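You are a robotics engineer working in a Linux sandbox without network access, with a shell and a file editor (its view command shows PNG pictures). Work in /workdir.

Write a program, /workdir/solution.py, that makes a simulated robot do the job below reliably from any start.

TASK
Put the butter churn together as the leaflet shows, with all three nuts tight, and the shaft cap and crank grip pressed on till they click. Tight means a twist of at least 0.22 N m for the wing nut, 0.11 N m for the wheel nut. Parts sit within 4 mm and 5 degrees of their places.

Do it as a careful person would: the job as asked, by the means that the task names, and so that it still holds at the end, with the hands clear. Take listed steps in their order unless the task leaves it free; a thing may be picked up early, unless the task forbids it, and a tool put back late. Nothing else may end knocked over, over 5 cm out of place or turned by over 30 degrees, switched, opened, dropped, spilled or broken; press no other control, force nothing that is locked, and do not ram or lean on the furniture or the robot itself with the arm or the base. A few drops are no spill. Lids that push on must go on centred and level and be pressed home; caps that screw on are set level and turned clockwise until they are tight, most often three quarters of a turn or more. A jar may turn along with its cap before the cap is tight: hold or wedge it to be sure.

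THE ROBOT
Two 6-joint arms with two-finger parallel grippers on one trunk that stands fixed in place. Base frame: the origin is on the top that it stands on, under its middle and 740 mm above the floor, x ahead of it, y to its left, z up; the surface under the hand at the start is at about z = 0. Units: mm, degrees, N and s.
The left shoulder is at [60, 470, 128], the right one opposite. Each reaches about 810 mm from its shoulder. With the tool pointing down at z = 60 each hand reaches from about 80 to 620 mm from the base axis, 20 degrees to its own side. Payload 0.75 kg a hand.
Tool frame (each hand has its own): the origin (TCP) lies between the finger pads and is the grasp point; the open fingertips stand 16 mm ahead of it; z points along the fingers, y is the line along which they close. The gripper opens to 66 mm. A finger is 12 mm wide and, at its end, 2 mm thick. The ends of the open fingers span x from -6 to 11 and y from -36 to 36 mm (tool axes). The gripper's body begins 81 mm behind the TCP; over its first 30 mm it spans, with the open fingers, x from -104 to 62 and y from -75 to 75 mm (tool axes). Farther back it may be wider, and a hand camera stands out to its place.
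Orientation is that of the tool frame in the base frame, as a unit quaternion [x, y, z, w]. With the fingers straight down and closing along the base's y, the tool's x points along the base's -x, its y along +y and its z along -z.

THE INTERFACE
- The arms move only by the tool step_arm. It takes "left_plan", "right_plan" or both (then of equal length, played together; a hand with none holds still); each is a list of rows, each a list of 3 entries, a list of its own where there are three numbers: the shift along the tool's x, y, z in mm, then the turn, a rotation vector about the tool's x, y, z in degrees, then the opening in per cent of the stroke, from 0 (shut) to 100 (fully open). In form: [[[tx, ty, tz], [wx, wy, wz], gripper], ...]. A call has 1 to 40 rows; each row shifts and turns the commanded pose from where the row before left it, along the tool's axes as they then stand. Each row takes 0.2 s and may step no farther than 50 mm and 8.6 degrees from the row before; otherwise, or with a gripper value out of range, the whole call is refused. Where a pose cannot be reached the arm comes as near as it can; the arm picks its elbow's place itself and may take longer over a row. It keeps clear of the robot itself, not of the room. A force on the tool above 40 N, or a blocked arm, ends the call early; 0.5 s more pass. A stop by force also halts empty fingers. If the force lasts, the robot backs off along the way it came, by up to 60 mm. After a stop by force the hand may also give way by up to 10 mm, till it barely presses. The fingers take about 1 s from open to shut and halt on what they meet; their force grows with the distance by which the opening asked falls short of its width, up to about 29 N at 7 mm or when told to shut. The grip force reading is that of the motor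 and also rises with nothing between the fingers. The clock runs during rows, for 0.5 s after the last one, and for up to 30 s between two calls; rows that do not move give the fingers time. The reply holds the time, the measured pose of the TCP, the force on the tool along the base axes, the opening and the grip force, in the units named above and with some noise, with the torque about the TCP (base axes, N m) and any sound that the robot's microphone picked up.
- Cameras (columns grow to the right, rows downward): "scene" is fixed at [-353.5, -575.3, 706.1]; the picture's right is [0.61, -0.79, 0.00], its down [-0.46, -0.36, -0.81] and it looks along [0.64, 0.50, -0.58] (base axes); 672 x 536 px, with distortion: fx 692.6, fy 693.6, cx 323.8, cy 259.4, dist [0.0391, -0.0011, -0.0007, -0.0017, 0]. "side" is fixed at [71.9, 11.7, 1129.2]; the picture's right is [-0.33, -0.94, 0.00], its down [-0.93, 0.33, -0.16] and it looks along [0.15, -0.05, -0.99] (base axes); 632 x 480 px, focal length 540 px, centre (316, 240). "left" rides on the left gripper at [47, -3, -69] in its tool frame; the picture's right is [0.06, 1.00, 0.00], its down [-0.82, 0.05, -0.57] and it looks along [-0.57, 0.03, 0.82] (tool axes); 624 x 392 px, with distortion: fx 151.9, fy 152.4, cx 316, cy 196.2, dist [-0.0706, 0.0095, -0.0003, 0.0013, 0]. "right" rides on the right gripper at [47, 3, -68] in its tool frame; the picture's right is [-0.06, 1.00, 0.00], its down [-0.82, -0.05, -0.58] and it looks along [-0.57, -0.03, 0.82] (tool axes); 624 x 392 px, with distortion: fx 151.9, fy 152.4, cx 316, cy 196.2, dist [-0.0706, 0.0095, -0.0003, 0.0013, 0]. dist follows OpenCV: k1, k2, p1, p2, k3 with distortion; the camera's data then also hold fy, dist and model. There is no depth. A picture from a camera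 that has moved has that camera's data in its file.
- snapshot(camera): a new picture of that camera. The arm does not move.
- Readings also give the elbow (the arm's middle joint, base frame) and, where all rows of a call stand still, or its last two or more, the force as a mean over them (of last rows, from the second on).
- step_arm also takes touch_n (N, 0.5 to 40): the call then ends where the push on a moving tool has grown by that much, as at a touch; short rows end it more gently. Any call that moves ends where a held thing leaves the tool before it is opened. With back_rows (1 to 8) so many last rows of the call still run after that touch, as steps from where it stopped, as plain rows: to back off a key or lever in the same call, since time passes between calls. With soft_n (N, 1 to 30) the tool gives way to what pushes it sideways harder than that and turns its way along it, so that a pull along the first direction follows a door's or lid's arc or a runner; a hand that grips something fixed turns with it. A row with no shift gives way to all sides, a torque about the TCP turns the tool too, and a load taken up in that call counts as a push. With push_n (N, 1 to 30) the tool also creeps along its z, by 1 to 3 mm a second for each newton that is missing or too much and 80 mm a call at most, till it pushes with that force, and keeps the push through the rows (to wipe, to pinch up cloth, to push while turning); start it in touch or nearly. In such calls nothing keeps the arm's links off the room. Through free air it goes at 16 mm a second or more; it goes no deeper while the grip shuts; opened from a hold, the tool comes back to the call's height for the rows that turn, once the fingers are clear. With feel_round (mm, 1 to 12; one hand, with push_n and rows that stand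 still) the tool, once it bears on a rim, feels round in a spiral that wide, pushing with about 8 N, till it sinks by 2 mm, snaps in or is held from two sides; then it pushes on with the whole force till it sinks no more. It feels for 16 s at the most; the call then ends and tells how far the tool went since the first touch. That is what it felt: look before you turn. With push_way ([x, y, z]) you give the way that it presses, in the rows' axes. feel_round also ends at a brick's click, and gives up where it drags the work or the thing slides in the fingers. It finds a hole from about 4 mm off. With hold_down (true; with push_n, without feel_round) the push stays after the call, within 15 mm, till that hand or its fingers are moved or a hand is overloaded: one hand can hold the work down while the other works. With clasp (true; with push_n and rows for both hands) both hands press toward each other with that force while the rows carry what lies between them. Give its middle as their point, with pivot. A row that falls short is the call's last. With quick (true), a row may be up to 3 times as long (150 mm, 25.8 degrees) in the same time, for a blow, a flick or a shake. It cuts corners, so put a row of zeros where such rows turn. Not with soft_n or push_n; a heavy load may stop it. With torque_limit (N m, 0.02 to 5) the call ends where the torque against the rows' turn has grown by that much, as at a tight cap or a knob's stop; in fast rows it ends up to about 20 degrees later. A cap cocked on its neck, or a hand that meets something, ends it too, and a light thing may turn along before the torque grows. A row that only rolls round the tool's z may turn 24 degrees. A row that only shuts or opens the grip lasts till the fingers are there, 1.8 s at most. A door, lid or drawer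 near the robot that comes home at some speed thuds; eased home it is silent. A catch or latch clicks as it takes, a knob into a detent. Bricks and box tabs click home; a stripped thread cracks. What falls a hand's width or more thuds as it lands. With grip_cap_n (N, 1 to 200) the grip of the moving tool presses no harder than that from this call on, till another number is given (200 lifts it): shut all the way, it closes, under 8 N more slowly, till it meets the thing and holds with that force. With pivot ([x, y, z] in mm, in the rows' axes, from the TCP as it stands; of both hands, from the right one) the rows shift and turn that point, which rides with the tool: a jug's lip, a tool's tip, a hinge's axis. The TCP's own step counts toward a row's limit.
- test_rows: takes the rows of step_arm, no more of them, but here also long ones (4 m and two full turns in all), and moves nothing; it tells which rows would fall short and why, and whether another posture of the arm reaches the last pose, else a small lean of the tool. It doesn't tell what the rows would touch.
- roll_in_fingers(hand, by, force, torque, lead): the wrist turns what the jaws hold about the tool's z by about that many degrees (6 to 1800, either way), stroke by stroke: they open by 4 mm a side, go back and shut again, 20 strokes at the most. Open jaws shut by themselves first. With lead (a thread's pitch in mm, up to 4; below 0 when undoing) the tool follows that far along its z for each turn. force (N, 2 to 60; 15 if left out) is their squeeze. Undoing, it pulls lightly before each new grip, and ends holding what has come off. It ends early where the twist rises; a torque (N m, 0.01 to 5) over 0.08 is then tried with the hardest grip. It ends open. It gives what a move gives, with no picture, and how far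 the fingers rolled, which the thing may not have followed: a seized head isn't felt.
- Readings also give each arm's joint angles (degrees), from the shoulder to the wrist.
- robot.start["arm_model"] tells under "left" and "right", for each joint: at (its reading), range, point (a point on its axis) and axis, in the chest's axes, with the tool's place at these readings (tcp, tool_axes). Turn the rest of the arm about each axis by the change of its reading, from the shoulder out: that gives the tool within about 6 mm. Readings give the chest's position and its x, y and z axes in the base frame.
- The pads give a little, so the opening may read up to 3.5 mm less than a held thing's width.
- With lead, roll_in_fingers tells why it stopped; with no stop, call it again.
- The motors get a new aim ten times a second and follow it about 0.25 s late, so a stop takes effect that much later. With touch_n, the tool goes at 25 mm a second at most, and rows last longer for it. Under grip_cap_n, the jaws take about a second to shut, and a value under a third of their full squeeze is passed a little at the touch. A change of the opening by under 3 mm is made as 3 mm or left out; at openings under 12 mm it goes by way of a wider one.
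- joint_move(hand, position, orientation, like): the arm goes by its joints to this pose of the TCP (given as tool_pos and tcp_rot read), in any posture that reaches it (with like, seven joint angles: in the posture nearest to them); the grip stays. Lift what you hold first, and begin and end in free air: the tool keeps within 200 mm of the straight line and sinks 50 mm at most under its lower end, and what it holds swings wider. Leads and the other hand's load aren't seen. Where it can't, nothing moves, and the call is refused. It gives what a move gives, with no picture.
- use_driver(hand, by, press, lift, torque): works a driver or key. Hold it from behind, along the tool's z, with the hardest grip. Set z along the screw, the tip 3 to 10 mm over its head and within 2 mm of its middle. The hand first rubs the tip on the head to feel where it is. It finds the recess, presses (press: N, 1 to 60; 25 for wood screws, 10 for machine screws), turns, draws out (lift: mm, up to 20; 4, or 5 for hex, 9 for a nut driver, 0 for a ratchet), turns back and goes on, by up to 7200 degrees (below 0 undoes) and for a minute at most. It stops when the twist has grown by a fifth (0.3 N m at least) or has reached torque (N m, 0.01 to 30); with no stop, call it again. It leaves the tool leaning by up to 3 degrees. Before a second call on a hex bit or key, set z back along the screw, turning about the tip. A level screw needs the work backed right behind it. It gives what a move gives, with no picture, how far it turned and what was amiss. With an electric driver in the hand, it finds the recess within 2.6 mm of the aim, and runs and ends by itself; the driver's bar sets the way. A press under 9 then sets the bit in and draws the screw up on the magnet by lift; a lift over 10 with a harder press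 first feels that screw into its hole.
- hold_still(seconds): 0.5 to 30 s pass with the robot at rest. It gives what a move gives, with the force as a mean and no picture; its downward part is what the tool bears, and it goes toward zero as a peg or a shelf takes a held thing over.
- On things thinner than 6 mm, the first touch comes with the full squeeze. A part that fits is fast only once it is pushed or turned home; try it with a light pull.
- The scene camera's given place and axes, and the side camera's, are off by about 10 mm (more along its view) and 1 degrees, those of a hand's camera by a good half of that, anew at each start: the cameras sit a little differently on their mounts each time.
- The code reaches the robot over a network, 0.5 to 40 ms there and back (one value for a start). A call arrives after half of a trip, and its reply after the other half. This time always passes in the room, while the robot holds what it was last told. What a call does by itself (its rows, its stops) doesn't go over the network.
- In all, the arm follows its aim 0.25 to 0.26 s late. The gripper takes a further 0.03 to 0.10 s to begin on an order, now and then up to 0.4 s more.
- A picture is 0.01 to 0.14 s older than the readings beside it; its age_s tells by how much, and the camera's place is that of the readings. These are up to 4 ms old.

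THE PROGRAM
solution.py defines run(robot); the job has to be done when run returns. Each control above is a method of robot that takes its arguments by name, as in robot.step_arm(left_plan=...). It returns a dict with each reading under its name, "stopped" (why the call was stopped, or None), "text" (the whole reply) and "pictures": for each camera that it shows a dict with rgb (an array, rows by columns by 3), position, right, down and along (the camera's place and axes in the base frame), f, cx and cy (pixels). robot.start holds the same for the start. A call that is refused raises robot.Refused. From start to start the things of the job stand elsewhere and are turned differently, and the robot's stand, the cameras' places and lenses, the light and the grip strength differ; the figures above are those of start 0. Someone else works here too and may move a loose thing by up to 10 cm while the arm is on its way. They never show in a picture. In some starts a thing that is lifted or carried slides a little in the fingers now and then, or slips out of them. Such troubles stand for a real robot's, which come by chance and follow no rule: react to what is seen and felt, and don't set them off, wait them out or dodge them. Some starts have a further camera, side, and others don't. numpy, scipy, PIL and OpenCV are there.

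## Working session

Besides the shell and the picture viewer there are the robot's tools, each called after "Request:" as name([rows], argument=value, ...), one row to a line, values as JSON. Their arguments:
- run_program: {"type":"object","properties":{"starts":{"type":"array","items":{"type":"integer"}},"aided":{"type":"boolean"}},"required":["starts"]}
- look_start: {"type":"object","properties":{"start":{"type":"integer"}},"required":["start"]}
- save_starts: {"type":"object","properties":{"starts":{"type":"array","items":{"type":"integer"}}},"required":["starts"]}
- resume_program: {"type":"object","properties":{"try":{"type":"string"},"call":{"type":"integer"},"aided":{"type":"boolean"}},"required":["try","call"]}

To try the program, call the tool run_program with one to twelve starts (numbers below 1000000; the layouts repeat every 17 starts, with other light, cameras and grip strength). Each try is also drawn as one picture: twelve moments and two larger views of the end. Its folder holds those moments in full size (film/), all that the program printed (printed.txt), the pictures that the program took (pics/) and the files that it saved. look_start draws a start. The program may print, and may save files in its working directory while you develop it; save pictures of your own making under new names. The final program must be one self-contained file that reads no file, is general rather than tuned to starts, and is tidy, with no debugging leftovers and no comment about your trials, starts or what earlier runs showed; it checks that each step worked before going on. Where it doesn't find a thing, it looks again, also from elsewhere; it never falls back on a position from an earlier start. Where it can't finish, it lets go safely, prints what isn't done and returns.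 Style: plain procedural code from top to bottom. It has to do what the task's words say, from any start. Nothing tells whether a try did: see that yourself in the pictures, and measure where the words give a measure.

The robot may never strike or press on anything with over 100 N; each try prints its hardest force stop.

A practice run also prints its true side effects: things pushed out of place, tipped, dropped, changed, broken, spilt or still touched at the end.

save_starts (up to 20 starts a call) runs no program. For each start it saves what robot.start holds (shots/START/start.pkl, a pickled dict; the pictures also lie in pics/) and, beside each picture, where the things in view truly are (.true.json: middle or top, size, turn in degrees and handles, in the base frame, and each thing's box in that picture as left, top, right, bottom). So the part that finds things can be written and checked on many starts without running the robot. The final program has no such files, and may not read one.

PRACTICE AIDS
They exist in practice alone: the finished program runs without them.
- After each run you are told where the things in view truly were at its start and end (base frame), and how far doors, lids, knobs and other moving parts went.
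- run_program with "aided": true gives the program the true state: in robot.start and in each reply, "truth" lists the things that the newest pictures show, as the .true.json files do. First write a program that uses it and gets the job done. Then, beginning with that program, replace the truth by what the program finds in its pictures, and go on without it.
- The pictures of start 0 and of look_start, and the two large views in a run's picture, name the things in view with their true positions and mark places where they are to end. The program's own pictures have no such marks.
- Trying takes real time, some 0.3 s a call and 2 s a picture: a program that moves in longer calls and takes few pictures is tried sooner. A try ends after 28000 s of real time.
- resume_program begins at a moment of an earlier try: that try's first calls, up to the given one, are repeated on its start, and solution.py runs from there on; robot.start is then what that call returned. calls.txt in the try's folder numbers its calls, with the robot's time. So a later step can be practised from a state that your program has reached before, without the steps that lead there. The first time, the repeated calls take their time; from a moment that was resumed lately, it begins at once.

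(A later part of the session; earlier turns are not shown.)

```bash
cd /workdir; cat src/h_seat.py src/i_screw.py src/m_steps.py
```

```text
# ---------------------------------------------------------------- putting a part in its place

# Where each part belongs: the part that it sits on, its place in that one's axes (one for each of its kind), and how
# far above its place it first meets something.
PLACES = {
    "jar": ("base", [(0, 0, 10)], 5.5),
    "shaft": ("jar", [(0, 0, 7)], 24.5),
    "paddle": ("shaft", [(0, 0, 30), (0, 0, 60)], None),
    "seal": ("jar", [(0, 0, 101)], 11),
    "lid": ("base", [(0, 0, 125)], 23),
    "wing nut": ("lid", [(STUD, 0, 14), (-STUD, 0, 14)], 12),
    "cork": ("lid", [(0, CORK_HOLE, 2.5)], 11.5),
    "pinion": ("shaft", [(0, 0, 134)], None),
    "cap": ("shaft", [(0, 0, 151)], None),
    "spacer": ("lid", [(0, AXLE, 14)], 41),
    "wheel": ("lid", [(0, AXLE, 26)], 29),
    "wheel nut": ("lid", [(0, AXLE, 47)], 12),
    "grip": ("wheel", [(CRANK, 0, 13)], 14),
}
SHAFT_LENGTH = 157.5
NUTS = ("wing nut", "wheel nut")
# The steps in degrees by which parts that fit only in certain turns are twisted where they stall.
TWISTS = {"lid": 0.8, "paddle": 3, "pinion": 3.5, "wheel": 2.3}
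# How far beside the place that was seen each further try is aimed, in the part's axes.
NUDGES = 1.2 * np.array([[0, 0, 0], [0, 0, 0], [1, 0, 0], [-1, 0, 0], [0, 1, 0], [0, -1, 0]])


def lid_yaw():
    """The lid's turn on the studs that has its axle on the far side."""
    axes = named("base").axes
    return bearing(axes[:, 0]) + 180 * (axes[0, 1] < 0)


def seat_of(part):
    """Where a part belongs as the churn stands now: its place, the mouth where it starts on, and the turns that fit."""
    host, places, entry = PLACES[part.name]
    host, shaft = named(host), named("shaft")
    p = host.p + host.axes @ places[part.slot]
    mouth = shaft.p + SHAFT_LENGTH * shaft.axes[:, 2] if entry is None or part.name == "lid" else p + entry * UP
    if part.name == "lid":
        yaws = [lid_yaw(), lid_yaw() + 180]
    elif part.name in ("paddle", "pinion"):
        yaws = bearing(shaft.axes[:, 0]) + np.arange(0, 360, 90)
    elif part.name == "wheel":
        pinion = named("pinion")
        line = bearing(p - pinion.p)
        tooth = wrap(bearing(pinion.axes[:, 0]) + 18 - line, 36)
        yaws = line - tooth * 10 / 32 + 11.25 * np.array([8, -8, 6, -6, 4, -4, 2, -2, 0])
    else:
        yaws = range(0, 360, 15)
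    return Record(p=p, mouth=mouth, turns=[rot_z(yaw) for yaw in yaws])


def best_turn(arm, part, grasp, seat, balls):
    """The cost and the axes of the handiest turn in which a grasp can bring the part to its seat, or None."""
    lowest = at_height(seat.p, release_level(part, seat))
    rise = max(seat.mouth[2] + 15 - lowest[2], grasp.rise + 10, {"jar": 150, "shaft": 125, "seal": 80}.get(part.name, 0))
    costs = [strain_of_pose(arm, *holding_pose(grasp, lowest, axes), rise, grasp.opening, balls, 0.5) for axes in seat.turns]
    extra = 100 if part.name == "lid" else 1.5 if part.name == "wheel" else 0
    return min(((cost + extra * n, n, axes) for n, (cost, axes) in enumerate(zip(costs, seat.turns)) if cost is not None), default=None)


def release_level(part, seat):
    """The paddles slide the last of their way down the shaft by themselves."""
    return max(seat.p[2], 94) if part.name == "paddle" else seat.p[2]


def plan_fitting(arm, part, seat):
    """A grasp that suits both ends of the part's way: its cost, the arm and the grasp; or None."""
    pitches = (0,) if part.name in NUTS else PITCHES + (40,) * (part.name == "shaft")
    balls, best = things(but=part), None
    for grasp in ranked_grasps(arm, part, pitches):
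        if best and best[0] < grasp.cost + 2:
            break
        turn = best_turn(arm, part, grasp, seat, balls)
        if turn and (best is None or turn[0] + grasp.cost < best[0]):
            best = turn[0] + grasp.cost, arm, grasp
    return best


def plan_bringing(part, seat):
    """A plan for setting a part down nearer to being fitted: upright and handy if it can be, else at least elsewhere."""
    spots = free_spots(part, [np.array([np.r_[named("base").p, 110]])])
    handy = [spot for spot in spots if norm((spot - world.worker.shoulder)[:2]) < 560]
    away = [spot for spot in sorted(spots, key=lambda spot: norm(spot - world.worker.shoulder)) if norm(spot - part.p) > 50]
    return (plan_shifting(part, handy, lambda rest: upright(rest) and plan_fitting(world.worker, rest, seat))
            or plan_shifting(part, away, upright) or plan_shifting(part, away, can_be_taken)
            or plan_shifting(part, world.dice.permutation(away), lambda rest: True))


def fetch(part, seat):
    """Takes the part with the hand that can best put it on; first brings it within reach, or stands it up, if need be."""
    for _ in range(5):
        examine(part)
        if part.p[2] < 9 and not part.in_holder and not can_be_taken(part) and make_room(part):
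            continue
        plans = [plan for arm in world.arms for plan in [upright(part) and plan_fitting(arm, part, seat)] if plan]
        if plans:
            _, arm, grasp = min(plans, key=lambda plan: plan[0])
            take(arm, part, grasp)
            return arm
        plan = plan_bringing(part, seat)
        if not plan:
            break
        shift_part(part, *plan)
    raise Trouble("the %s cannot be taken" % part.name)


def gauge(view, parts):
    """How far a view shows fitted parts from where they are taken to be."""
    tracks = [track for part in parts for track in edge_tracks([view], part.shape, part.p, part.axes,
                                                               neighbours(part), part.p, np.eye(3))]
    total, stiffness = np.zeros(3), np.array([0.5, 0.5, 8.0])
    for reach in (3, 2, 2) if tracks else ():
        shifted = [(slopes, pixels + motion[:, :, :3] @ total, normals, motion) for slopes, pixels, normals, motion in tracks]
        misfit, weight, change = edge_misfits(shifted, reach)
        a, step = change[:, :3], np.zeros(3)
        for _ in range(3):
            w = weight / (1 + ((misfit - a @ step) / 0.6) ** 2) / 1.5 ** 2
            step = np.linalg.solve(a.T @ (a * w[:, None]) + np.diag(stiffness), a.T @ (w * misfit) - total * stiffness)
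        total += step
    return at_height(total, 0)


def landmarks(part):
    """The fitted parts by which a part is lined up with its mouth."""
    names = {"jar": ["base"], "shaft": ["jar"], "paddle": ["shaft"], "seal": ["jar", "base"], "lid": ["base", "seal"],
             "wing nut": ["lid", "base"], "pinion": ["lid", "shaft"], "cap": ["lid", "pinion", "shaft"],
             "wheel nut": ["lid", "wheel"], "grip": ["lid", "wheel"]}.get(part.name, ["lid"])
    return [named(name) for name in names]


def lower_to(arm, z):
    """Lowers the held part till its foot is at height z; tells whether it got there."""
    carry_along(arm)
    there = sink(arm, arm.p[2] - arm.held.p[2] + z)
    carry_along(arm)
    return there


def ease_down(arm, z, enough):
    """Lowers the held part toward height z, and twists it to and fro while it stalls above enough; tells whether it got past."""
    part = arm.held
    lower_to(arm, z)
    for side in (1, 1, 1, -1, -1, -1, -1, -1, -1, 1, 1, 1) if part.name in TWISTS else ():
        if part.p[2] < enough:
            break
        shift(arm, np.zeros(3), side * TWISTS[part.name] * UP, part.p)
        lower_to(arm, z)
        note('  twist', side, part.p[2] - enough, arm.force)
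    return part.p[2] < enough


def feel_for_mouth(arm):
    """Lets the held part feel round for the mouth that it stands on."""
    take_readings(world.robot.step_arm(**{arm.name + "_plan": [[[0, 0, 0], [0, 0, 0], 0]] * 3}, push_n=5, feel_round=3,
                                       push_way=(-arm.axes[2]).tolist()))
    arm.aim, arm.rows, arm.level = arm.q.copy(), np.inf, arm.p[2]
    note('felt', world.reply["stopped"])
    check_hold(arm)
    carry_along(arm)


def beside(arm, part, axes):
    """How far from its mouth a held part is looked at: the bearing must not be behind the shaft's collar, which looks like it."""
    side = axes @ part.in_hand_axes[1]
    return 22 * (part.name == "shaft") * np.sign(side @ (arm.shoulder - named("base").p)) * side


def start_on(arm, part, seat, axes, mouth, guides, back=16):
    """Lines the held part up over a mouth by sight of some fitted parts, and lowers it till it has entered.

    Gives up at once, and tells so, if the part has slid in the fingers."""
    hover, depth = mouth + 5 * UP, 12 if part.name == "shaft" else 3
    entered = max(mouth[2] - depth, seat.p[2] + 1.5 + 1.5 * (part.name == "cap"))
    holes = np.array([(0, 0, 0)] + (PLACES["wing nut"][1] if part.name == "lid" and back < 16 else []))
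    for attempt, nudge in enumerate(NUDGES):
        settle(arm, *holding_pose(part, hover + 0.25 * back * UP + beside(arm, part, axes), axes), 1.5, back=back, tries=2)
        view = look(arm)
        measure_hold(arm, view)
        if has_slid(part):
            move_to(arm, arm.p + 15 * UP)
            return False
        if part.name == "jar" and refit(Record(**vars(named("base")), stands_for=named("base")), [view], 1) < 0.2:
            raise Trouble("the base is not where it was")
        off = gauge(view, guides)
        miss = settle(arm, *holding_pose(part, hover + off + axes @ nudge, axes), 0.5, part.in_hand + holes @ part.in_hand_axes.T, back)
        note('gauge', off, 'miss', miss.ravel(), seen(part.name))
        if not ease_down(arm, max(mouth[2] - depth - 3, seat.p[2] - 3), entered) and attempt % 2 and part.shape.radius < 25:
            feel_for_mouth(arm)
        note('entered', part.p - mouth, arm.force)
        if part.p[2] < entered and norm((part.p - mouth)[:2]) < 6:
            return True
        relax(arm)
        move_to(arm, arm.p + (0.75 * back + max(mouth[2] - part.p[2], 0)) * UP)
    raise Trouble("the %s does not go on" % part.name)


def put_on(arm, part, seat):
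    """Brings the held part down into its place, as far as it will go; the hand keeps hold of it."""
    for slides in range(3):
        turn = best_turn(arm, part, part.grasp, seat, things(but=part))
        if turn is None:
            raise Trouble("the %s cannot be brought to its place" % part.name)
        axes = turn[2]
        if part.name in NUTS:
            axes = rot_z(joints_for(arm, *holding_pose(part, seat.p, axes))[5] + 150) @ axes
        travel(arm, *holding_pose(part, seat.mouth + 20 * UP + beside(arm, part, axes), axes))
        if start_on(arm, part, seat, axes, seat.mouth, landmarks(part)):
            break
        if part.shape.radius < 25 and part.name != "shaft" or slides == 2:
            raise Trouble("the %s has slid in the fingers" % part.name)
    if part.name == "lid":
        studs = seat.p + PLACES["lid"][2] * UP
        ease_down(arm, studs[2] + 7, studs[2] + 9)
        if not start_on(arm, part, seat, axes, studs, [named("base")], 8):
            raise Trouble("the lid has slid in the fingers")
    if part.name not in NUTS:
        level = release_level(part, seat)
        ease_down(arm, level - 3, level + 2.5)
        if part.name == "cap" and world.clicks == part.clicks:
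            bear_down(arm, part.p, 16)
        else:
            ease_off(arm, 4)
    note('down', part.p - seat.p, arm.force)


# ---------------------------------------------------------------- screwing and pressing

# For each nut: the thread's pitch, and the twist in N m, beyond the wrist's own friction, at which it is left.
THREADS = {"wing nut": (1.25, 0.45), "wheel nut": (1.0, 0.2)}


def wind(arm, nut, angle, pitch, pace, **options):
    """Takes the hand clockwise round the nut's axis, pace degrees a row, sinking by pitch a turn; gives the angle made."""
    count, roll = int(abs(angle) / pace) + 1, arm.q[5]
    joints = np.array([joints_for(arm, *holding_pose(nut.grasp, sunk(nut, pitch * a / 360), rot_z(-a) @ nut.axes))
                       for a in np.linspace(0, angle, count + 1)])
    joints[:, 5] = np.unwrap(joints[:, 5], period=360)
    stopped = drive(arm, arm.aim + joints[1:] - joints[0], still=1, **options)
    return arm.q[5] - roll, stopped


def sunk(nut, by):
    return at_height(nut.p, max(nut.p[2] - by, nut.floor))


def turn_nut(arm, nut, angle, pace, **options):
    pitch = THREADS[nut.name][0]
    made, stopped = wind(arm, nut, angle, pitch, pace, **options)
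    nut.p, nut.axes = sunk(nut, pitch * made / 360), rot_z(-made) @ nut.axes
    return made, stopped


def holds_nut(arm, nut):
    return nut.grasp.width - 6 < arm.opening < nut.grasp.width + 3


def close_on_nut(arm, nut):
    """Lines the open fingers up with a nut on its thread, by sight, and shuts them on it."""
    for _ in range(3):
        view = look(arm)
        for spread in (2, 7):
            p, axes, support = fit([view], nut.shape, nut.p, nut.axes, [spread, spread, 0.2, 0, 0, nut.shape.period / 2])
            if is_seen(nut, support - 0.08):
                break
        note('  off', (nut.p - arm.p) @ arm.axes - nut.grasp.in_hand, p - nut.p, rot_vector(axes @ nut.axes.T)[2])
        if is_seen(nut, support):
            past_stop = arm.q[5] - rot_vector(axes @ nut.axes.T)[2] < -160
            nut.p, nut.axes = at_height(p, max(p[2], nut.floor)), rot_z(-nut.shape.period * past_stop) @ axes
        edge_up(arm, *holding_pose(nut.grasp, nut.p, nut.axes))
        set_fingers(arm, 0)
        note('afresh', arm.opening, '%.1f' % arm.q[5], (nut.p - arm.p) @ arm.axes, '%.2f' % support, nut.p, seen(nut.name))
        if holds_nut(arm, nut):
            return
        set_fingers(arm, 2 * nut.shape.radius + 7)
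    leave_nut(arm, nut)
    nut.found = nut.fitted
    raise Trouble("the %s is not on its thread" % nut.name)


def grip_afresh(arm, nut):
    relax(arm)
    set_fingers(arm, 2 * nut.shape.radius + 7)
    arm.rows = np.inf
    reset_aim(arm)
    back = (arm.q[5] + 150) // nut.shape.period * nut.shape.period
    wind(arm, nut, -back, 0, 7)
    nut.axes = rot_z(back) @ nut.axes
    close_on_nut(arm, nut)


def twist(arm):
    return world.reply[arm.name + "_moment"][2]


def screw(arm, nut, most):
    """Turns a nut on by so many degrees at most, in small steps once it drags; tells whether it has become tight."""
    tight = THREADS[nut.name][1]
    total, idle, dragging = 0, [0.14], 0
    while total < most - 10:
        if arm.q[5] > (160 if dragging else 110) or not holds_nut(arm, nut):
            grip_afresh(arm, nut)
        if dragging:
            total += max(turn_nut(arm, nut, 4, 4)[0], 1)
            dragging = 15 if twist(arm) > np.median(idle) + 0.1 else dragging - 1
            note('  ', twist(arm), arm.opening)
            if twist(arm) > np.median(idle) + tight and holds_nut(arm, nut):
                return True
            continue
        pace = 7 if nut.p[2] > nut.floor + 2 else 4.8
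        made, stopped = turn_nut(arm, nut, min(150 - arm.q[5], most - total), pace, torque_limit=0.5 * tight)
        total += max(made, 10)
        note('stroke %.0f' % total, bool(stopped), twist(arm))
        if stopped or twist(arm) > np.median(idle) + 0.1:
            dragging = 15
        else:
            idle.append(twist(arm))
    return False


def catch_thread(arm, nut, seat):
    """Sets the held nut on its thread and gives it a first turn, till a light pull shows that it has caught."""
    for _ in range(3):
        put_on(arm, nut, seat)
        nut.p, nut.axes, nut.floor = at_height(nut.p, seat.p[2] + 7), rot_z(bearing(nut.axes[:, 0])), seat.p[2]
        turn_nut(arm, nut, 150 - arm.q[5], 7, torque_limit=0.5 * THREADS[nut.name][1])
        relax(arm)
        z = arm.p[2]
        shift(arm, 9 * UP, still=1)
        note('pull test', arm.p[2] - z, arm.force)
        if arm.p[2] < z + 4:
            return shift(arm, -9 * UP, still=1)
        move_to(arm, arm.p + 15 * UP)
    raise Trouble("the %s does not catch its thread" % nut.name)


def reach_for_nut(nut):
    """Shuts the fingers of a hand on a nut that is on its thread; gives the arm."""
    choices = [(arm is not world.worker, joints_for(arm, grasp.p, grasp.axes)[5], arm, grasp)
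               for arm in world.arms for grasp in ranked_grasps(arm, nut, [0])]
    if not choices:
        raise Trouble("the %s cannot be reached" % nut.name)
    _, _, arm, nut.grasp = min(choices, key=lambda choice: choice[:2])
    make_way(arm)
    set_fingers(arm, 2 * nut.shape.radius + 7)
    travel(arm, nut.grasp.p + 30 * UP, nut.grasp.axes)
    move_to(arm, nut.grasp.p, nut.grasp.axes, 8)
    close_on_nut(arm, nut)
    return arm


def leave_nut(arm, nut):
    relax(arm)
    set_fingers(arm, 2 * nut.shape.radius + 7)
    move_to(arm, arm.p + 40 * UP)


def poise(at, opening, yaws):
    """The handiest arm and pose with the fingertips at a point of the churn."""
    balls = things()
    poses = [(arm, at - axes @ [PAD, 0, 16], axes, pitch) for arm in world.arms for pitch in (0, 10, 20) for yaw in yaws
             for axes in [facing(yaw, pitch)]]
    costs = [strain_of_pose(arm, p + 14 * UP, axes, 14, opening, balls, -5) for arm, p, axes, _ in poses]
    costs = [(cost + 2 * pitch + 20 * (arm is not world.worker) + 0.1 * norm(rot_vector(axes @ arm.axes.T)), n)
             for n, (cost, (arm, _, axes, pitch)) in enumerate(zip(costs, poses)) if cost is not None]
    if not costs:
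        raise Trouble("the top of the churn cannot be reached")
    arm, p, axes, _ = poses[min(costs)[1]]
    make_way(arm)
    set_fingers(arm, opening)
    travel(arm, p + 22 * UP, axes)
    return arm, p, axes


def press(part, force):
    """Presses down on a part's top with the shut fingertips."""
    top = part.p + part.axes[:, 2] * (part.shape.height - 10)
    arm, p, axes = poise(top, 0, range(0, 360, 15))
    settle(arm, p + 7 * UP, axes, 0.8, back=10, tries=4)
    shift(arm, -8 * UP)
    bear_down(arm, top, force)
    relax(arm)
    move_to(arm, p + 25 * UP, axes, 8)


def rock_wheel(wheel):
    """Nudges the crank pin to and fro, so that the wheel's teeth drop in between the pinion's."""
    pin = wheel.p + wheel.axes @ [CRANK, 0, 19]
    out = bearing(pin - wheel.p)
    arm, p, axes = poise(pin, 14, (out, out + 180))
    settle(arm, p + 14 * UP, axes, 1.0, back=10, tries=3)
    shift(arm, p - arm.p)
    for side in (1, -1, 0):
        move_to(arm, p + polar(13 * side, out + 90), axes, 1.5)
    move_to(arm, p + 25 * UP, axes, 8)


# ---------------------------------------------------------------- the steps of the leaflet

ORDER = ("jar", "shaft", "paddle", "paddle", "seal", "lid", "wing nut", "wing nut", "cork", "pinion", "cap", "spacer",
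         "wheel", "wheel nut", "grip")
URGES = {"cap": 2, "grip": 4, "wheel": 3, "wing nut": 9, "wheel nut": 9}
PUSHES = {"cork": 22, "cap": 35, "grip": 42}


def follow_shaft(views):
    """Brings the shaft's lean and turn up to date. The lid holds it upright; a paddle shows its turn best."""
    shaft, lid, paddle = named("shaft"), named("lid"), named("paddle")
    if lid.fitted:
        shaft.p, yaw = at_height(lid.p, shaft.p[2]), bearing(shaft.axes[:, 0])
        _, axes, support = fit(views, world.shapes["shaft's top"], shaft.p, rot_z(yaw), [0.6, 0.6, 0, 0, 0, 40])
        turn = wrap(bearing(axes[:, 0]) - yaw, 90) * (support > 0.25)
        shaft.axes = rot_z(yaw + (turn if abs(turn) > 14 else 0.4 * turn))
    else:
        shaft.p, shaft.axes, support = fit(views, shaft.shape, shaft.p, shaft.axes,
                                           [0.7, 0.7, 0, 0.7, 0.7, 2 if paddle.fitted else 30], neighbours(shaft))
    note('shaft', shaft.p - named("base").p, shaft.axes[:, 2], bearing(shaft.axes[:, 0]), '%.2f' % support, seen('shaft'))


def move_churn(host, p, axes):
    """Takes all that is on the churn along to a new pose of its base or lid."""
    turn, pivot = axes @ host.axes.T, host.p
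    for part in world.parts:
        if part.fitted or part.p[2] > 15 and norm((part.p - pivot)[:2]) < 100:
            part.p, part.axes = p + turn @ (part.p - pivot), turn @ part.axes


def find_churn(host):
    """Looks for the churn from high above, in many places and turns round those that it had."""
    if not named("jar").fitted:
        return place_base()
    views = look_round(world.worker, at_height(host.p, 130), 220, (72, 60), (-50, 50))
    starts = [host.p + polar(22 * ring, a) for ring in range(4) for a in np.linspace(0, 360, 6 * ring + 1)[:max(6 * ring, 1)]]
    p, axes, support = max((fit(views, host.shape, start, rot_z(turn) @ host.axes, [8, 8, 0, 0, 0, 8])
                            for start in starts for turn in range(-44, 45, 22)), key=lambda fitted: fitted[2])
    note('find churn', p - host.p, rot_vector(axes @ host.axes.T)[2], support)
    if support > 0.25:
        move_churn(host, p, axes)


def look_at_churn(part):
    """Looks at the churn round a part's place and brings the poses of all fitted parts up to date; gives the views."""
    base, shaft, lid, pinion, wheel = (named(name) for name in ("base", "shaft", "lid", "pinion", "wheel"))
    arm = world.worker
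    make_way(arm)
    if part.name == "jar":
        views = look_round(arm, base.p + 60 * UP, 200, (52, 65), (-45, 45))
    else:
        target = at_height((base.p + seat_of(part).p) / 2, 160 if lid.fitted else 130)
        views = look_round(arm, target, 105 if lid.fitted else 120, (32, 45), (-70, 0, 70))
    host = lid if lid.fitted else base
    support, p, axes = 0, host.p, host.axes
    for spread in (3, 10):
        if support < 0.4:
            fitted = fit(views, host.shape, host.p, host.axes, [spread, spread, 0, 0, 0, 2 * spread], neighbours(host))
            p, axes, support = fitted if fitted[2] > support else (p, axes, support)
    note('churn', host.name, len(views), p - host.p, rot_vector(axes @ host.axes.T)[2], '%.2f' % support)
    if support < 0.3:
        find_churn(host)
        raise Trouble("the churn is not where it was")
    move_churn(host, p, axes)
    if shaft.fitted and norm((pinion.p - base.p)[:2]) > 30:
        follow_shaft(views)
    if pinion.fitted and not wheel.fitted:
        _, pinion.axes, support = fit(views, pinion.shape, pinion.p, pinion.axes, [0.7, 0.7, 0, 0, 0, 14], neighbours(pinion))
        note('pinion', bearing(pinion.axes[:, 0]), '%.2f' % support, seen('pinion'))
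    if wheel.fitted and norm((named("grip").p - base.p)[:2]) > 90:
        _, wheel.axes, support = fit(views, wheel.shape, wheel.p, wheel.axes, [0.7, 0.7, 0, 0, 0, 5], neighbours(wheel))
        find_pin(wheel, views)
        note('wheel', bearing(wheel.axes[:, 0]), '%.2f' % support, seen('wheel'))
    return views


def is_seated(part):
    """Looks at a part that was let go on the churn; tells whether it sits in its place, and keeps its pose if not."""
    let_go_at = part.p[2]
    views = look_at_churn(part)
    seat = seat_of(part)
    shape = world.shapes["wheel nut from afar"] if part.name == "wheel nut" else part.shape
    yaw, above = bearing(part.axes[:, 0]), max(let_go_at - seat.p[2], 6)
    turn = {"lid": 2, "wheel": 6, "paddle": 14, "pinion": 14, "shaft": 30, "wing nut": 45}.get(part.name, 0)
    others = neighbours(Record(p=seat.p, stands_for=part))
    aside = 3.5 if part.name == "grip" else 1.5
    home = fit(views, shape, seat.p, rot_z(yaw), [aside, aside, 0.7, 1, 1, turn], others)
    high = fit(views, shape, seat.p + (above / 2 + 2) * UP, rot_z(yaw), [aside + 0.5, aside + 0.5, above / 3, 4, 4, turn], others)
    part.p, part.axes, support = high if high[2] > home[2] + 0.04 else home
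    if part.name == "grip" and is_seen(part, support):  # pressing turns the wheel
        named("wheel").axes = rot_z(bearing(part.p - named("wheel").p))
        seat = seat_of(part)
    off, tilt = part.p - seat.p, np.arccos(min(part.axes[2, 2], 1)) / DEG
    note('seated?', part.name, 'home', home[0] - seat.p, '%.2f' % home[2], 'high', high[0] - seat.p, '%.2f' % high[2], 'tilt %.1f' % tilt, seen(part.name))
    part.found = is_seen(part, support)
    if not part.found:
        part.p, part.dropped = at_height(seat.p, let_go_at), True
        return False
    seated = norm(off[:2]) < 3.5 and off[2] < 2.2 and tilt < 4
    if seated:
        part.p = at_height(part.p, seat.p[2])
    if seated and part.name != "shaft":
        part.axes = rot_z(bearing(part.axes[:, 0]))
    if seated and part.name == "paddle":
        shaft = named("shaft")
        shaft.axes = rot_z(wrap(bearing(part.axes[:, 0]) - bearing(shaft.axes[:, 0]), 90)) @ shaft.axes
    return seated


def tighten(nut, arm=None):
    arm, world.churn_seen = arm or reach_for_nut(nut), False
    tight = screw(arm, nut, 360 * (nut.p[2] - nut.floor + 3) / THREADS[nut.name][0])
    leave_nut(arm, nut)
    lid, p = named("lid"), nut.p
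    move_churn(lid, lid.p + at_height(p - seat_of(nut).p, 0), lid.axes)
    nut.p = p
    if not tight:
        raise Trouble("the %s does not become tight" % nut.name)


def tighten_first_nut():
    if not world.churn_seen:
        look_at_churn(named("wing nut"))
    tighten(named("wing nut"))


def screw_on(arm, nut, seat):
    """Screws a nut down that is on its thread. The first wing nut stops short, so that it does not lever the lid up."""
    nut.p, nut.axes, nut.floor = at_height(nut.p, min(nut.p[2], seat.p[2] + 7)), rot_z(bearing(nut.axes[:, 0])), seat.p[2]
    arm = arm or reach_for_nut(nut)
    arm.held = None
    if nut.name == "wing nut" and nut.slot == 0:
        screw(arm, nut, 360 * max(nut.p[2] - nut.floor - 0.4, 0.5) / THREADS[nut.name][0])
        leave_nut(arm, nut)
    else:
        tighten(nut, arm)


def is_started(part, seat):
    """Whether a part is on its stud, axle or shaft, or in its hole, already."""
    return part.found and upright(part) and norm((part.p - seat.p)[:2]) < 4 and seat.p[2] - 3 < part.p[2] < seat.mouth[2] + 1


def fit_part(part):
    """One try at a step of the leaflet. A part that is half way on is urged on a few times, and then taken off again."""
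    arm = next((arm for arm in world.arms if arm.held is part), None)
    if not part.found and norm((part.p - named("base").p)[:2]) < 130 and part.p[2] > 15:
        is_seated(part)
    elif not (world.churn_seen or arm):
        look_at_churn(part)
    seat, world.churn_seen = seat_of(part), False
    if arm or not is_started(part, seat):
        arm, part.urged, part.clicks = arm or fetch(part, seat), 0, world.clicks
        if part.name in NUTS:
            catch_thread(arm, part, seat)
        else:
            put_on(arm, part, seat)
            let_go(arm)
    elif part.urged < URGES.get(part.name, 1) or part.name in ("cap", "grip") and world.clicks > part.clicks:
        part.urged += 1
    else:
        fetch(part, seat)
        raise Trouble("the %s has to be put on anew" % part.name)
    if part.name in NUTS:
        screw_on(arm, part, seat)
    elif part.name in PUSHES and world.clicks == part.clicks:
        part.p, part.axes = at_height(part.p, max(part.p[2], seat.p[2])), np.eye(3)
        press(part, PUSHES[part.name])
    elif part.name == "wheel" and not arm:
        rock_wheel(part)
    if not is_seated(part):
        raise Trouble("the %s does not sit in its place" % part.name)
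    if part.name in ("cap", "grip") and world.clicks == part.clicks:
        raise Trouble("the %s has not clicked" % part.name)
    part.fitted = world.churn_seen = True


def empty_hands():
    """Sets down what a hand still holds, but for the shaft, which cannot stand; lifts fingers that have shut on nothing."""
    for arm in world.arms:
        if arm.held and arm.held.name != "shaft":
            put_back(arm)
        elif arm.grip == 0 and not arm.held:
            follow(arm, raised(arm, arm.q, arm.p[2] + 40), 10)
            arm.grip = 20


def keep_trying(action, *arguments):
    """Does a step, and starts it again from where things are when something goes amiss."""
    lost = 0
    for world.setbacks in range(12):
        try:
            empty_hands()
            return action(*arguments)
        except (Trouble, world.robot.Refused) as trouble:
            note('TROUBLE', trouble)
            lost += isinstance(trouble, Missing)
            if world.setbacks == 11 or lost == 2:
                raise
            print("Trying again:", trouble)


def make_parts():
    world.shapes, world.worker, world.churn_seen, world.leaflet_balls = make_shapes(), None, False, np.zeros((0, 4))
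    world.parts = [Record(name=name, slot=slot, shape=world.shapes[name], p=np.zeros(3), axes=np.eye(3), found=False,
                          fitted=False, dropped=False, looked_at=[], urged=0, clicks=0, in_holder=name == "shaft")
                   for name in list(COLOURS) + ["shaft"] for slot in range(max(ORDER.count(name), 1))]


def prepare():
    place_base()
    clear_round_churn()
    named("base").fitted = True


def steps():
    """The job as a list of what is to be done: its name, the function and its arguments."""
    todo = [("finding the parts", survey), ("placing the base", prepare)]
    for n, name in enumerate(ORDER):
        part = named(name, ORDER[:n].count(name))
        todo.append(("the " + name, fit_part, part))
        if name == "wing nut" and part.slot == 1:
            todo.append(("tightening the first wing nut", tighten_first_nut))
    return todo
```

```bash
cd /workdir; cat src/k_find.py src/l_base.py src/z_main.py
```

```text
# ---------------------------------------------------------------- finding the parts

# The range of each part's colour against the table's, in logarithms: lightness, red over green, green over blue.
BRASS = (-0.95, 0.1), (0.1, 0.35), (0.4, 1.1)
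COLOURS = {
    "base": ((-0.5, -0.1), (-0.26, -0.13), (0.03, 0.14)),
    "lid": ((-0.35, 0.2), (0.1, 0.25), (0.19, 0.38)),
    "seal": ((-0.6, -0.1), (0.4, 0.9), (0.22, 0.55)),
    "wheel": ((-0.8, -0.1), (0.55, 1.4), (-0.05, 0.16)),
    "jar": ((-0.2, 0.0), (-0.12, -0.04), (-0.01, 0.03)),
    "paddle": ((-1.1, 0.1), (0.1, 0.27), (0.2, 0.45)),
    "cork": ((-0.5, 0.15), (0.14, 0.3), (0.24, 0.44)),
    "holder": ((-0.5, 0.2), (0.1, 0.25), (0.19, 0.38)),
    "grip": ((-1.3, -0.4), (0.12, 0.4), (0.02, 0.18)),
    "pinion": BRASS,
    "wing nut": BRASS,
    "spacer": ((-1.5, -0.4), (-0.05, 0.04), (-0.06, 0.04)),
    "cap": ((0.14, 0.7), (-0.04, 0.04), (-0.04, 0.04)),
    "wheel nut": ((-0.7, 0.5), (-0.04, 0.04), (-0.05, 0.04)),
}
BARE_TABLE = (-0.06, 0.06), (-0.02, 0.02), (-0.02, 0.02)
SHADED_TABLE = (-0.3, 0.12), (-0.03, 0.03), (-0.03, 0.03)


def rests(part):
    """The ways in which a part may rest: its axes and the height of its origin."""
    ways = [(np.eye(3), 0)]
    if part.name in ("wing nut", "grip") or part.dropped and part.name in LYING:
        ways.append(LYING[part.name])
    if part.dropped and part.name == "wing nut":
        ways.append((rot_x(124), 12.7))
    if part.dropped and part.name in ("cork", "pinion", "cap", "wheel nut"):
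        ways.append((rot_x(180), part.shape.height - 10))
    return ways


def open_pixels(view):
    """The pixels of a view that neither the hand nor the jar hides."""
    mask, jar = np.zeros(view.rgb.shape[:2], np.uint8), named("jar")
    mask[2:175, 2:-2] = 1
    if jar.found:
        rims = project(view, moved(jar.shape.balls, jar.p, jar.axes)[:, :3])
        cv2.fillPoly(mask, [cv2.convexHull(rims.astype(np.int32))], 0)
    return mask


def top_view(views):
    """The table as seen from above, in colours against the table's own: the median of the five best views of each cell."""
    grid = MAP + np.float32([0, 0, 7])
    layers, weights = np.full((5,) + MAP.shape, np.inf, np.float32), np.zeros((5,) + MAP.shape[:2], np.float32)
    for view in views:
        pixels, distance = project(view, grid), norm(grid - view.eye)
        shown = sample(open_pixels(view), pixels) * (distance < 1.9 * view.eye[2])
        tones = np.log(view.rgb.astype(np.float32) + 6) - np.float32(view.table_light + view.table_hue)
        weight = shown * view.eye[2] ** 2 / distance ** 4
        better = weight > weights.min(0)
        cells = (weights.argmin(0)[better], *np.nonzero(better))
        layers[cells], weights[cells] = sample(tones, pixels)[better], weight[better]
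    count = (weights > 0).sum(0)
    tones = np.take_along_axis(np.sort(layers, 0), ((count - 1).clip(0) // 2)[None, ..., None], 0)[0]
    tones[count == 0] = -3
    light = tones.mean(2)
    grey = np.float32((abs(tones - light[..., None]).max(2) < 0.04) & (abs(light) < 0.6))
    around = masked_blur(light, grey, 10)
    around = masked_blur(light, grey * (abs(light - around) < 0.1), 8)
    return np.dstack([light - around, tones[..., 0] - tones[..., 1], tones[..., 1] - tones[..., 2]])


def likeness(top, colour):
    """How well each cell of the top view agrees with a range of colours, from 0 to 1."""
    low, high = np.float32(colour).T
    slack = np.float32([0.03, 0.006, 0.006]) + 0.12 * np.minimum(abs(low), abs(high))
    return np.exp(-0.5 * ((np.maximum(np.maximum(low - top, top - high), 0) / slack) ** 2).sum(2))


def silhouette(shape, p, axes, half):
    """The cells round the origin that a part covers."""
    marks = np.arange(-3 * half - 1, 3 * half + 2) * CELL / 3
    points = np.stack(np.meshgrid(marks, marks, [2.0, 7.0, 12.0], indexing="ij"), -1)
    covered = inside(shape, (points.reshape(-1, 3) - p) @ axes).reshape(points.shape[:3]).any(2)
    return cv2.resize(np.float32(covered), (2 * half + 1,) * 2, interpolation=cv2.INTER_AREA)


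def free_cells(but=None):
    """The cells of the map that no known thing covers."""
    free = np.ones(MAP.shape[:2], np.float32)
    feet = [hoop(105, 0, 8, arm.shoulder[:2]) for arm in world.arms] + [hoop(60, 0, 8, (-10, 0)), world.leaflet_balls]
    for balls in feet + [footprint(part) for part in world.parts if part.found and part is not but]:
        outline = cv2.convexHull(np.round(map_pixels(balls)).astype(np.int32))
        cv2.fillPoly(free, [outline], 0)
        cv2.polylines(free, [outline], True, 0, 5)
    return free


def lies_free(part):
    return sample(free_cells(part), map_pixels(middle(part))) > 0.5


def candidates(part, axes, z, top, count):
    """The likeliest poses in the top view of a part that rests in this way, each with its score."""
    shape = world.shapes.get(part.name + " from afar", part.shape)
    p = at_height(-axes[:, 2] * (shape.height - 10) / 2, z)
    half = int(max(shape.radius, 25) / CELL) + 12
    body = silhouette(shape, p, axes, half)
    away = ndimage.distance_transform_edt(body < 0.3) * CELL - {"jar": 14, "paddle": 7}.get(part.name, 0)
    rim = np.float32((away > 3) & (away < 11))
    like = likeness(top, COLOURS[part.name]) * (1 - likeness(top, BARE_TABLE)) * free_cells()
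    unlike = np.maximum(like, 0.6 * (1 - likeness(top, SHADED_TABLE)))
    period = 360 if abs(axes[2, 2]) < 0.9 else shape.period * (shape.radius > 44 or part.name == "wing nut")
    yaws, scores = np.arange(0, max(period, 1), 6 if shape.radius > 60 else 15), []
    for yaw in yaws:
        turn = cv2.getRotationMatrix2D((half, half), float(yaw), 1)
        within, around = (cv2.warpAffine(k, turn, k.shape) / k.sum() for k in (body, rim))
        scores.append(cv2.filter2D(like, -1, within) - cv2.filter2D(unlike, -1, around))
    score, found = np.max(scores, 0), []
    while len(found) < count and score.max() > 0.05:
        cell = np.unravel_index(score.argmax(), score.shape)
        turn = rot_z(yaws[np.argmax([s[cell] for s in scores])])
        found.append(Record(name=part.name, shape=shape, p=MAP[cell] + turn @ p, axes=turn @ axes, score=score[cell]))
        score[norm(MAP - MAP[cell]) < max(1.2 * shape.radius, 22)] = -1
    return found


def nearest_views(views, p, count):
    """The views that show a point of the table best."""
    shown = [view for view in views for u, v in [project(view, p)] if 20 < u < view.rgb.shape[1] - 20 and 15 < v < 170]
    return sorted(shown, key=lambda view: norm(view.eye - p))[:count]


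def refit_either_way(part, views, spread):
    """Fits a part as it is taken to lie and, where that may be mistaken, also turned about."""
    turns = range(0, 360, 30) if part.name == "wheel" else (0, 180) if part.name == "lid" or abs(part.axes[2, 2]) < 0.9 else (0,)
    guesses = [Record(**{**vars(part), "p": middle(part) + rot_z(turn) @ (part.p - middle(part)),
                         "axes": rot_z(turn) @ part.axes, "stands_for": part}) for turn in turns]
    supports = [refit(guess, views, spread) for guess in guesses]
    best = int(np.argmax([support * crispness(views, guess) ** 0.5 for guess, support in zip(guesses, supports)]))
    part.p, part.axes = guesses[best].p, guesses[best].axes
    return supports[best]


def find_parts(views, wanted):
    """Finds parts by their colour and outline from above, and proves each by its edges in the views."""
    for part in wanted:
        part.found = False
    if named("shaft").in_holder:
        named("shaft").found = named("holder").found
    top = top_view(views)
    for part in wanted:
        guesses, proven = [guess for rest in rests(part) for guess in candidates(part, *rest, top, 8)], []
        for guess in sorted(guesses, key=lambda guess: -guess.score)[:3 if part.shape.radius > 50 else 8]:
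            near = nearest_views(views, middle(guess), 6)
            guess.support = refit_either_way(guess, near, {"jar": 8, "paddle": 9, "holder": 14, "wheel nut": 14}.get(part.name, 4))
            merit = (guess.score + (2.5 if len(near) > 1 else 1.7) * guess.support - 0.4 * sum(norm(guess.p - p) < 25 for p in part.looked_at)
                     - part.p.any() * np.clip(norm((guess.p - part.p)[:2]) / 250 - 0.4, 0, 0.8))
            note('guess', part.name, guess.p, '%.2f %.2f' % (guess.score, guess.support), len(near))
            if guess.support > (0.36 if part.name in ("holder", "cork") else 0.2) and lies_free(guess):
                proven.append((merit, len(proven), guess))
                if merit > 1.8:
                    break
        if proven:
            guess = max(proven)[2]
            part.p, part.axes, part.support, part.found = guess.p, guess.axes, guess.support, True
        if proven and part.name == "jar":
            top = top_view(views)
        if proven and part.name == "holder" and named("shaft").in_holder:
            named("shaft").p, named("shaft").found = part.p + 4 * UP, True


def search(wanted):
    """Looks for parts again: first round the place where they were, then all over the table from new places."""
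    for turn, count in ((0, 6), (5, 32), (-5, 32)):
        poses = [(arm, (out + turn, radius, z, yaw + 5 * turn, pitch, roll))
                 for arm in world.arms for out, radius, z, yaw, pitch, roll in MAIN_POSES + BACK_POSES]
        nearness = [min(norm((survey_pose(arm, *pose)[0] - part.p)[:2]) for part in wanted) for arm, pose in poses]
        poses = [poses[n] for n in sorted(np.argsort(nearness)[:count])]
        views = []
        for arm in world.arms:
            if any(owner is arm for owner, _ in poses):
                make_way(arm)
                views += survey_views(arm, [pose for owner, pose in poses if owner is arm], 20)
        find_parts(views, wanted)
        wanted = [part for part in wanted if not part.found]
        if not wanted:
            return
    raise Missing("the %s is not to be found" % wanted[0].name)


def survey():
    """Finds the leaflet's stand, calibrates both arms and finds all parts."""
    for arm in world.arms:
        arm.errors = np.zeros(17)
        reset_aim(arm)
        rise(arm)
    for arm in world.arms:
        go_high(arm, *survey_pose(arm, 0, 250, HIGH))
    tracks = [track for arm in world.arms for track in leaflet_tracks(arm)]
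    find_leaflet(tracks, 25)
    views = []
    for arm in world.arms:
        views += survey_views(arm, MAIN_POSES, 20) + survey_views(arm, BACK_POSES, 30)
        park(arm)
    gap = calibrate(views, ((16, 1), (10, 2), (4, 4)))
    note('calibrated', len(views), gap)
    if gap > 3:
        raise Trouble("the arms cannot be calibrated")
    for track in tracks:
        for view, _ in track:
            place_camera(view)
    find_leaflet(tracks, 7)
    wanted = [part for part in world.parts if part.name in COLOURS]
    find_parts(views, wanted)
    if not all(part.found for part in wanted):
        search([part for part in wanted if not part.found])
    for part in wanted:
        if not is_seen(part, part.support - 0.05):
            examine(part)
    corners = [part.p for part in world.parts] + [arm.shoulder for arm in world.arms]
    world.table = cv2.convexHull(np.float32(corners)[:, :2].copy())


def stands_in_holder(shaft):
    """Fits the holder to pictures from close by, and the shaft in it; tells whether the shaft is there."""
    holder = named("holder")
    for _ in range(3):
        shaft.p, shaft.axes, shaft.found, shaft.in_holder = holder.p + 4 * UP, rot_z(bearing(shaft.axes[:, 0])), True, True
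        arm = nearest_arm(holder.p)
        make_way(arm)
        views = look_round(arm, holder.p + 100 * UP, 145, (30, 45), (-40, 40))
        if is_seen(holder, refit(holder, views, 3)):
            shaft.p, shaft.axes, support = fit(views, shaft.shape, holder.p + 4 * UP, shaft.axes, [1, 1, 0, 1, 1, 30])
            note('examine shaft', len(views), shaft.p, '%.2f' % support, seen('shaft'))
            shaft.found = shaft.in_holder = is_seen(shaft, support)
            return shaft.found
        holder.looked_at.append(holder.p)
        search([holder])
    raise Trouble("the shaft's holder cannot be made out")


def examine(part):
    """Fits a loose part to pictures from close by; searches for it where it is gone."""
    where = part.p
    if part.name == "shaft" and (part.in_holder or not part.found):
        if stands_in_holder(part):
            return
        part.p, part.dropped = where, True
        raise Missing("the shaft is not in its holder")
    for _ in range(3):
        searched = not part.found
        if searched:
            search([part])
        arm = nearest_arm(part.p)
        make_way(arm)
        views = look_round(arm, middle(part), 92 + 0.8 * part.shape.radius + 0.6 * part.shape.height, (55, 68, 42), (-35, 35))
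        support = fit_closely(part, views)
        note('examine', part.name, len(views), part.p, part.axes[:, 2], bearing(part.axes[:, 0]), '%.2f' % support, seen(part.name))
        if is_seen(part, support) and (lies_free(part) or not searched):
            if part.name == "pinion" and upright(part):
                find_square(part, views + look_round(arm, part.p + 16 * UP, 78, (70, 60), (-45, 45)))
            return
        part.found = False
        part.looked_at.append(part.p)
    raise Trouble("the %s cannot be made out" % part.name)


def fit_closely(part, views):
    """Fits a resting part by its plain shape, in each way that it may have come to rest, then by its teeth if it has any."""
    plain = world.shapes.get(part.name + " from afar", world.shapes[part.name])
    guesses = [Record(**{**vars(part), "shape": plain, "stands_for": part})]
    for axes, z in rests(part) if part.dropped else ():
        for yaw in (0, 45, 90, 135) if abs(axes[2, 2]) < 0.9 else (bearing(part.axes[:, 0]),):
            p = at_height(middle(part) - rot_z(yaw) @ axes[:, 2] * (plain.height - 10) / 2, z)
            guesses.append(Record(**{**vars(guesses[0]), "p": p, "axes": rot_z(yaw) @ axes}))
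    supports = [refit_either_way(guess, views, 6 if part.dropped else 3.5) for guess in guesses]
    best, support = guesses[int(np.argmax(supports + 0.03 * np.array([upright(guess) for guess in guesses])))], max(supports)
    part.p, part.axes, part.shape = best.p, best.axes, world.shapes[part.name] if upright(best) else plain
    if part.shape is not plain:
        spread = [2.5, 2.5, 0, 0, 0, 4] if part.name == "wheel" else [1, 1, 0, 0, 0, 15]
        part.p, part.axes, fine = fit(views, part.shape, part.p, part.axes, spread, neighbours(part))
        support = max(support, fine)
    if part.name == "wheel":
        find_pin(part, views)
    note('closely', np.array(supports), support)
    return support


def find_pin(wheel, views):
    """Turns the wheel's model on by whole teeth till its crank pin agrees with the views."""
    turns = [rot_z(11.25 * k) @ wheel.axes for k in range(-16, 16)]
    supports = [fit(views, world.shapes["crank pin"], wheel.p, axes, [0.3, 0.3, 0, 0, 0, 0.5], search=False)[2] for axes in turns]
    note('pin', np.argmax(supports) - 16, np.sort(supports)[-3:])
    wheel.axes = turns[int(np.argmax(supports))]


def find_square(pinion, views):
    """Turns the pinion's model on by whole teeth till its square hole agrees with the views."""
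    pinion.p, pinion.axes, _ = fit(views, pinion.shape, pinion.p, pinion.axes, [0.7, 0.7, 0.5, 0, 0, 4], neighbours(pinion))
    turns = [rot_z(36 * k) @ pinion.axes for k in range(5)]
    supports = [fit(views, world.shapes["pinion's hole"], pinion.p, axes, [0.2, 0.2, 0.2, 0, 0, 0.3], search=False)[2] for axes in turns]
    pinion.axes = turns[int(np.argmax(supports))]
    note('square', len(views), np.array(supports), bearing(pinion.axes[:, 0]), seen('pinion'))


# ---------------------------------------------------------------- making room, and drawing the base within reach

WORK_REACH = 465, 500, 515  # how far from a shoulder the hand can stand upright over the shaft, the axle and a stud
TRAIL = 110  # the base swings in behind the stud that it is drawn by, like a trailer of this length


def overreach(p, axes, arm):
    """By how much a base with this pose stands too far from an arm."""
    axle = p + AXLE * np.sign(axes[0, 1]) * axes[:, 1]
    stud = p + STUD * np.sign(axes[:, 0] @ (p - arm.shoulder)) * axes[:, 0]
    return (norm((np.array([p, axle, stud]) - arm.shoulder)[:, :2]) - WORK_REACH).max()


def drawn(p, axes, arm, length):
    """The poses (place, axes, stud) through which the base goes while its nearer stud is drawn toward a shoulder."""
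    side = np.sign(axes[:, 0] @ (arm.shoulder - p))
    stud, poses = p + side * STUD * axes[:, 0], []
    way = polar(1, bearing(arm.shoulder - stud))
    for _ in range(int(length / 10)):
        axes = rot_z(10 / TRAIL * np.cross(side * axes[:, 0], way)[2] / DEG) @ axes
        stud = stud + 10 * way
        poses.append((stud - side * STUD * axes[:, 0], axes, stud))
    return poses


def in_the_way(base, poses):
    """The things that the base, or the hand on its stud, would come too near on this way, and by how much."""
    others = [(part, footprint(part)) for part in world.parts if part.found and part is not base and part.name != "shaft"]
    others.append((None, np.vstack([TRUNK[TRUNK[:, 2] < 150], world.leaflet_balls[world.leaflet_balls[:, 2] < 60]]) * [1, 1, 0, 1]))
    near = []
    for part, balls in others:
        gaps = np.array([(box_gap((balls[:, :3] - p) @ axes, (-95, -65, -99), (95, 65, 99)) - balls[:, 3]).min()
                         for p, axes, _ in [(base.p, base.axes, None)] + poses])
        lack = (np.minimum(gaps[0] - 1, 10 + 0.5 * np.arange(len(gaps))) - gaps).max()
        if part and part.name == "holder":
            lack = max([lack] + [60 - norm(stud - part.p) for _, _, stud in poses])
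        if lack > 0:
            near.append((part, lack))
    return near


def shaft_pitch(p):
    """How far the hand that takes the shaft must lean to bring it over this place."""
    arm = nearest_arm(named("shaft").p)
    out = bearing(p - arm.shoulder)
    return next((pitch for pitch in range(0, 45, 5) if within_reach(arm, at_height(p, 280), facing(out, pitch), 594)), 200)


def plan_drawing(base):
    """The arm that is to work on the churn, the next pull (arm, length), the base's way, and the parts in that way."""
    plans = []
    for worker, helper in (world.arms, world.arms[::-1]):
        for first in (0, 30, 60, 90, 120):
            poses = drawn(base.p, base.axes, helper, first)
            p, axes = poses[-1][:2] if poses else (base.p, base.axes)
            if first or overreach(p, axes, worker) > 10:
                onward = drawn(p, axes, worker, 400)
                poses += onward[:1 + sum(overreach(*pose[:2], worker) > 0 for pose in onward)]
            near = in_the_way(base, poses)
            cost = sum(1 + 0.5 * lack if part is None or part.name == "holder" else 1.5 if part.name == "jar" else 1 for part, lack in near)
            cost += len(poses) / 15 + 0.7 * (first > 0) + shaft_pitch(poses[-1][0] if poses else p) / 14
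            cost -= 0.5 * (worker is world.worker)
            plans.append((cost, len(plans), worker, (helper, first) if first else (worker, 10 * len(poses)), poses,
                          [part for part, _ in near if part and part.name != "holder"]))
    note('plans', [(plan[2].name, round(plan[0], 1), plan[3][1], len(plan[4]), [part.name for part in plan[5]]) for plan in sorted(plans)[:4]])
    return min(plans)[2:]


def pull_base(arm, base, length):
    """Draws the base toward the arm's shoulder by its nearer stud."""
    stud = min((base.p + base.axes @ [side * STUD, 0, 85] for side in (1, -1)), key=lambda p: norm(p - arm.shoulder))
    out, balls = bearing(stud - arm.shoulder), things(but=base)
    poses = [(strain_of_pose(arm, stud - PAD * axes[:, 0], axes, 100, 30, balls, 5), pitch, turn, axes)
             for pitch in range(0, 45, 10) for turn in range(-90, 91, 30) for axes in [facing(out + turn, pitch)]]
    poses = [(cost + 0.5 * pitch + 0.1 * abs(turn), turn, pitch, axes) for cost, pitch, turn, axes in poses if cost is not None]
    if not poses:
        raise Trouble("the base cannot be taken hold of")
    axes = min(poses)[3]
    grip = stud - PAD * axes[:, 0]
    make_way(arm)
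    set_fingers(arm, 30)
    travel(arm, grip + 100 * UP, axes)
    if refit(base, [look(arm)], 2) < 0.25:
        raise Trouble("the base is not where it was")
    settle(arm, grip + 90 * UP, axes, 1.5, tries=2)
    move_to(arm, grip)
    set_fingers(arm, 0)
    start, poses = arm.p, drawn(base.p, base.axes, arm, length + 40)
    for _ in range(length // 15 + 4 if arm.opening > 2 else 0):
        left = length - norm((arm.p - start)[:2])
        if left < 5 or shift(arm, polar(-min(left, 25), out) + (start[2] - arm.p[2]) * UP, step=5):
            break
        note('pull', arm.p - start, arm.force)
    relax(arm)
    set_fingers(arm, 30)
    base.p, base.axes, _ = poses[np.clip(int(norm((arm.p - start)[:2]) / 10 - 0.5), 0, len(poses) - 1)]
    move_to(arm, arm.p + 95 * UP)
    views = look_round(arm, base.p + 30 * UP, 260, (60, 72), (0,))
    expected = base.p, bearing(base.axes[:, 0])
    base.found = refit(base, views, 9) > 0.3
    note('pulled', base.found, base.p - expected[0], bearing(base.axes[:, 0]) - expected[1], seen('base'))


def place_base():
    """Draws the base to where one arm can work on it from above, clearing its way first."""
    base = named("base")
    for _ in range(16):
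        examine(base)
        world.worker, (arm, length), poses, blocking = plan_drawing(base)
        if not poses:
            return
        way = [np.array([np.r_[p + axes @ [x, 0, 0], 85] for p, axes, _ in poses for x in (-45, 45)] + [np.r_[poses[-1][0], 135]])]
        while blocking:
            cleared = next((part for part in blocking if clear_away(part, way)), None)
            if cleared is None:
                break
            blocking = [part for part in blocking if part is not cleared]
        pull_base(arm, base, length if length < 110 else 80)
    raise Trouble("the base cannot be brought within reach")


def clear_round_churn():
    """Moves away the parts that no hand could get at once the churn stands."""
    base = named("base")
    stand_ins = [Record(**{**vars(named(name)), "p": base.p + z * UP, "axes": rot_z(lid_yaw()), "found": True})
                 for name, z in (("jar", 10), ("lid", 125))]
    stand_ins.append(Record(**{**vars(named("wheel")), "p": stand_ins[1].p + stand_ins[1].axes @ [0, AXLE, 26]}))
    for part in sorted(world.parts, key=lambda part: -norm(part.p - base.p)):
        if part.name in GRIPS and part.name not in ("jar", "shaft") and norm(part.p - base.p) < 220:
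            others = [other for other in world.parts if other.name in ("base", "holder") or other is part]
            everything, world.parts = world.parts, others + stand_ins
            cramped = not can_be_taken(part)
            world.parts = everything
            if cramped:
                note('cramped', part.name)
                clear_away(part, [np.array([np.r_[base.p, 140]])])


def clear_hands():
    """Sets down whatever is still held, the shaft in its holder, and takes both hands away."""
    for arm in world.arms:
        try:
            if arm.held is named("shaft"):
                set_down(arm, named("holder").p + 20 * UP, rot_z(bearing(arm.held.axes[:, 0])))
            empty_hands()
            park(arm)
        except (Trouble, world.robot.Refused) as trouble:
            print("The %s hand is not parked: %s" % (arm.name, trouble))


def run(robot):
    set_up(robot)
    make_parts()
    todo = steps()
    try:
        while todo:
            keep_trying(*todo[0][1:])
            del todo[0]
        print("The churn is put together.")
    except Exception as trouble:
        print("Giving up:", trouble)
        print("Not done:", ", ".join(name for name, *_ in todo))
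    clear_hands()
```

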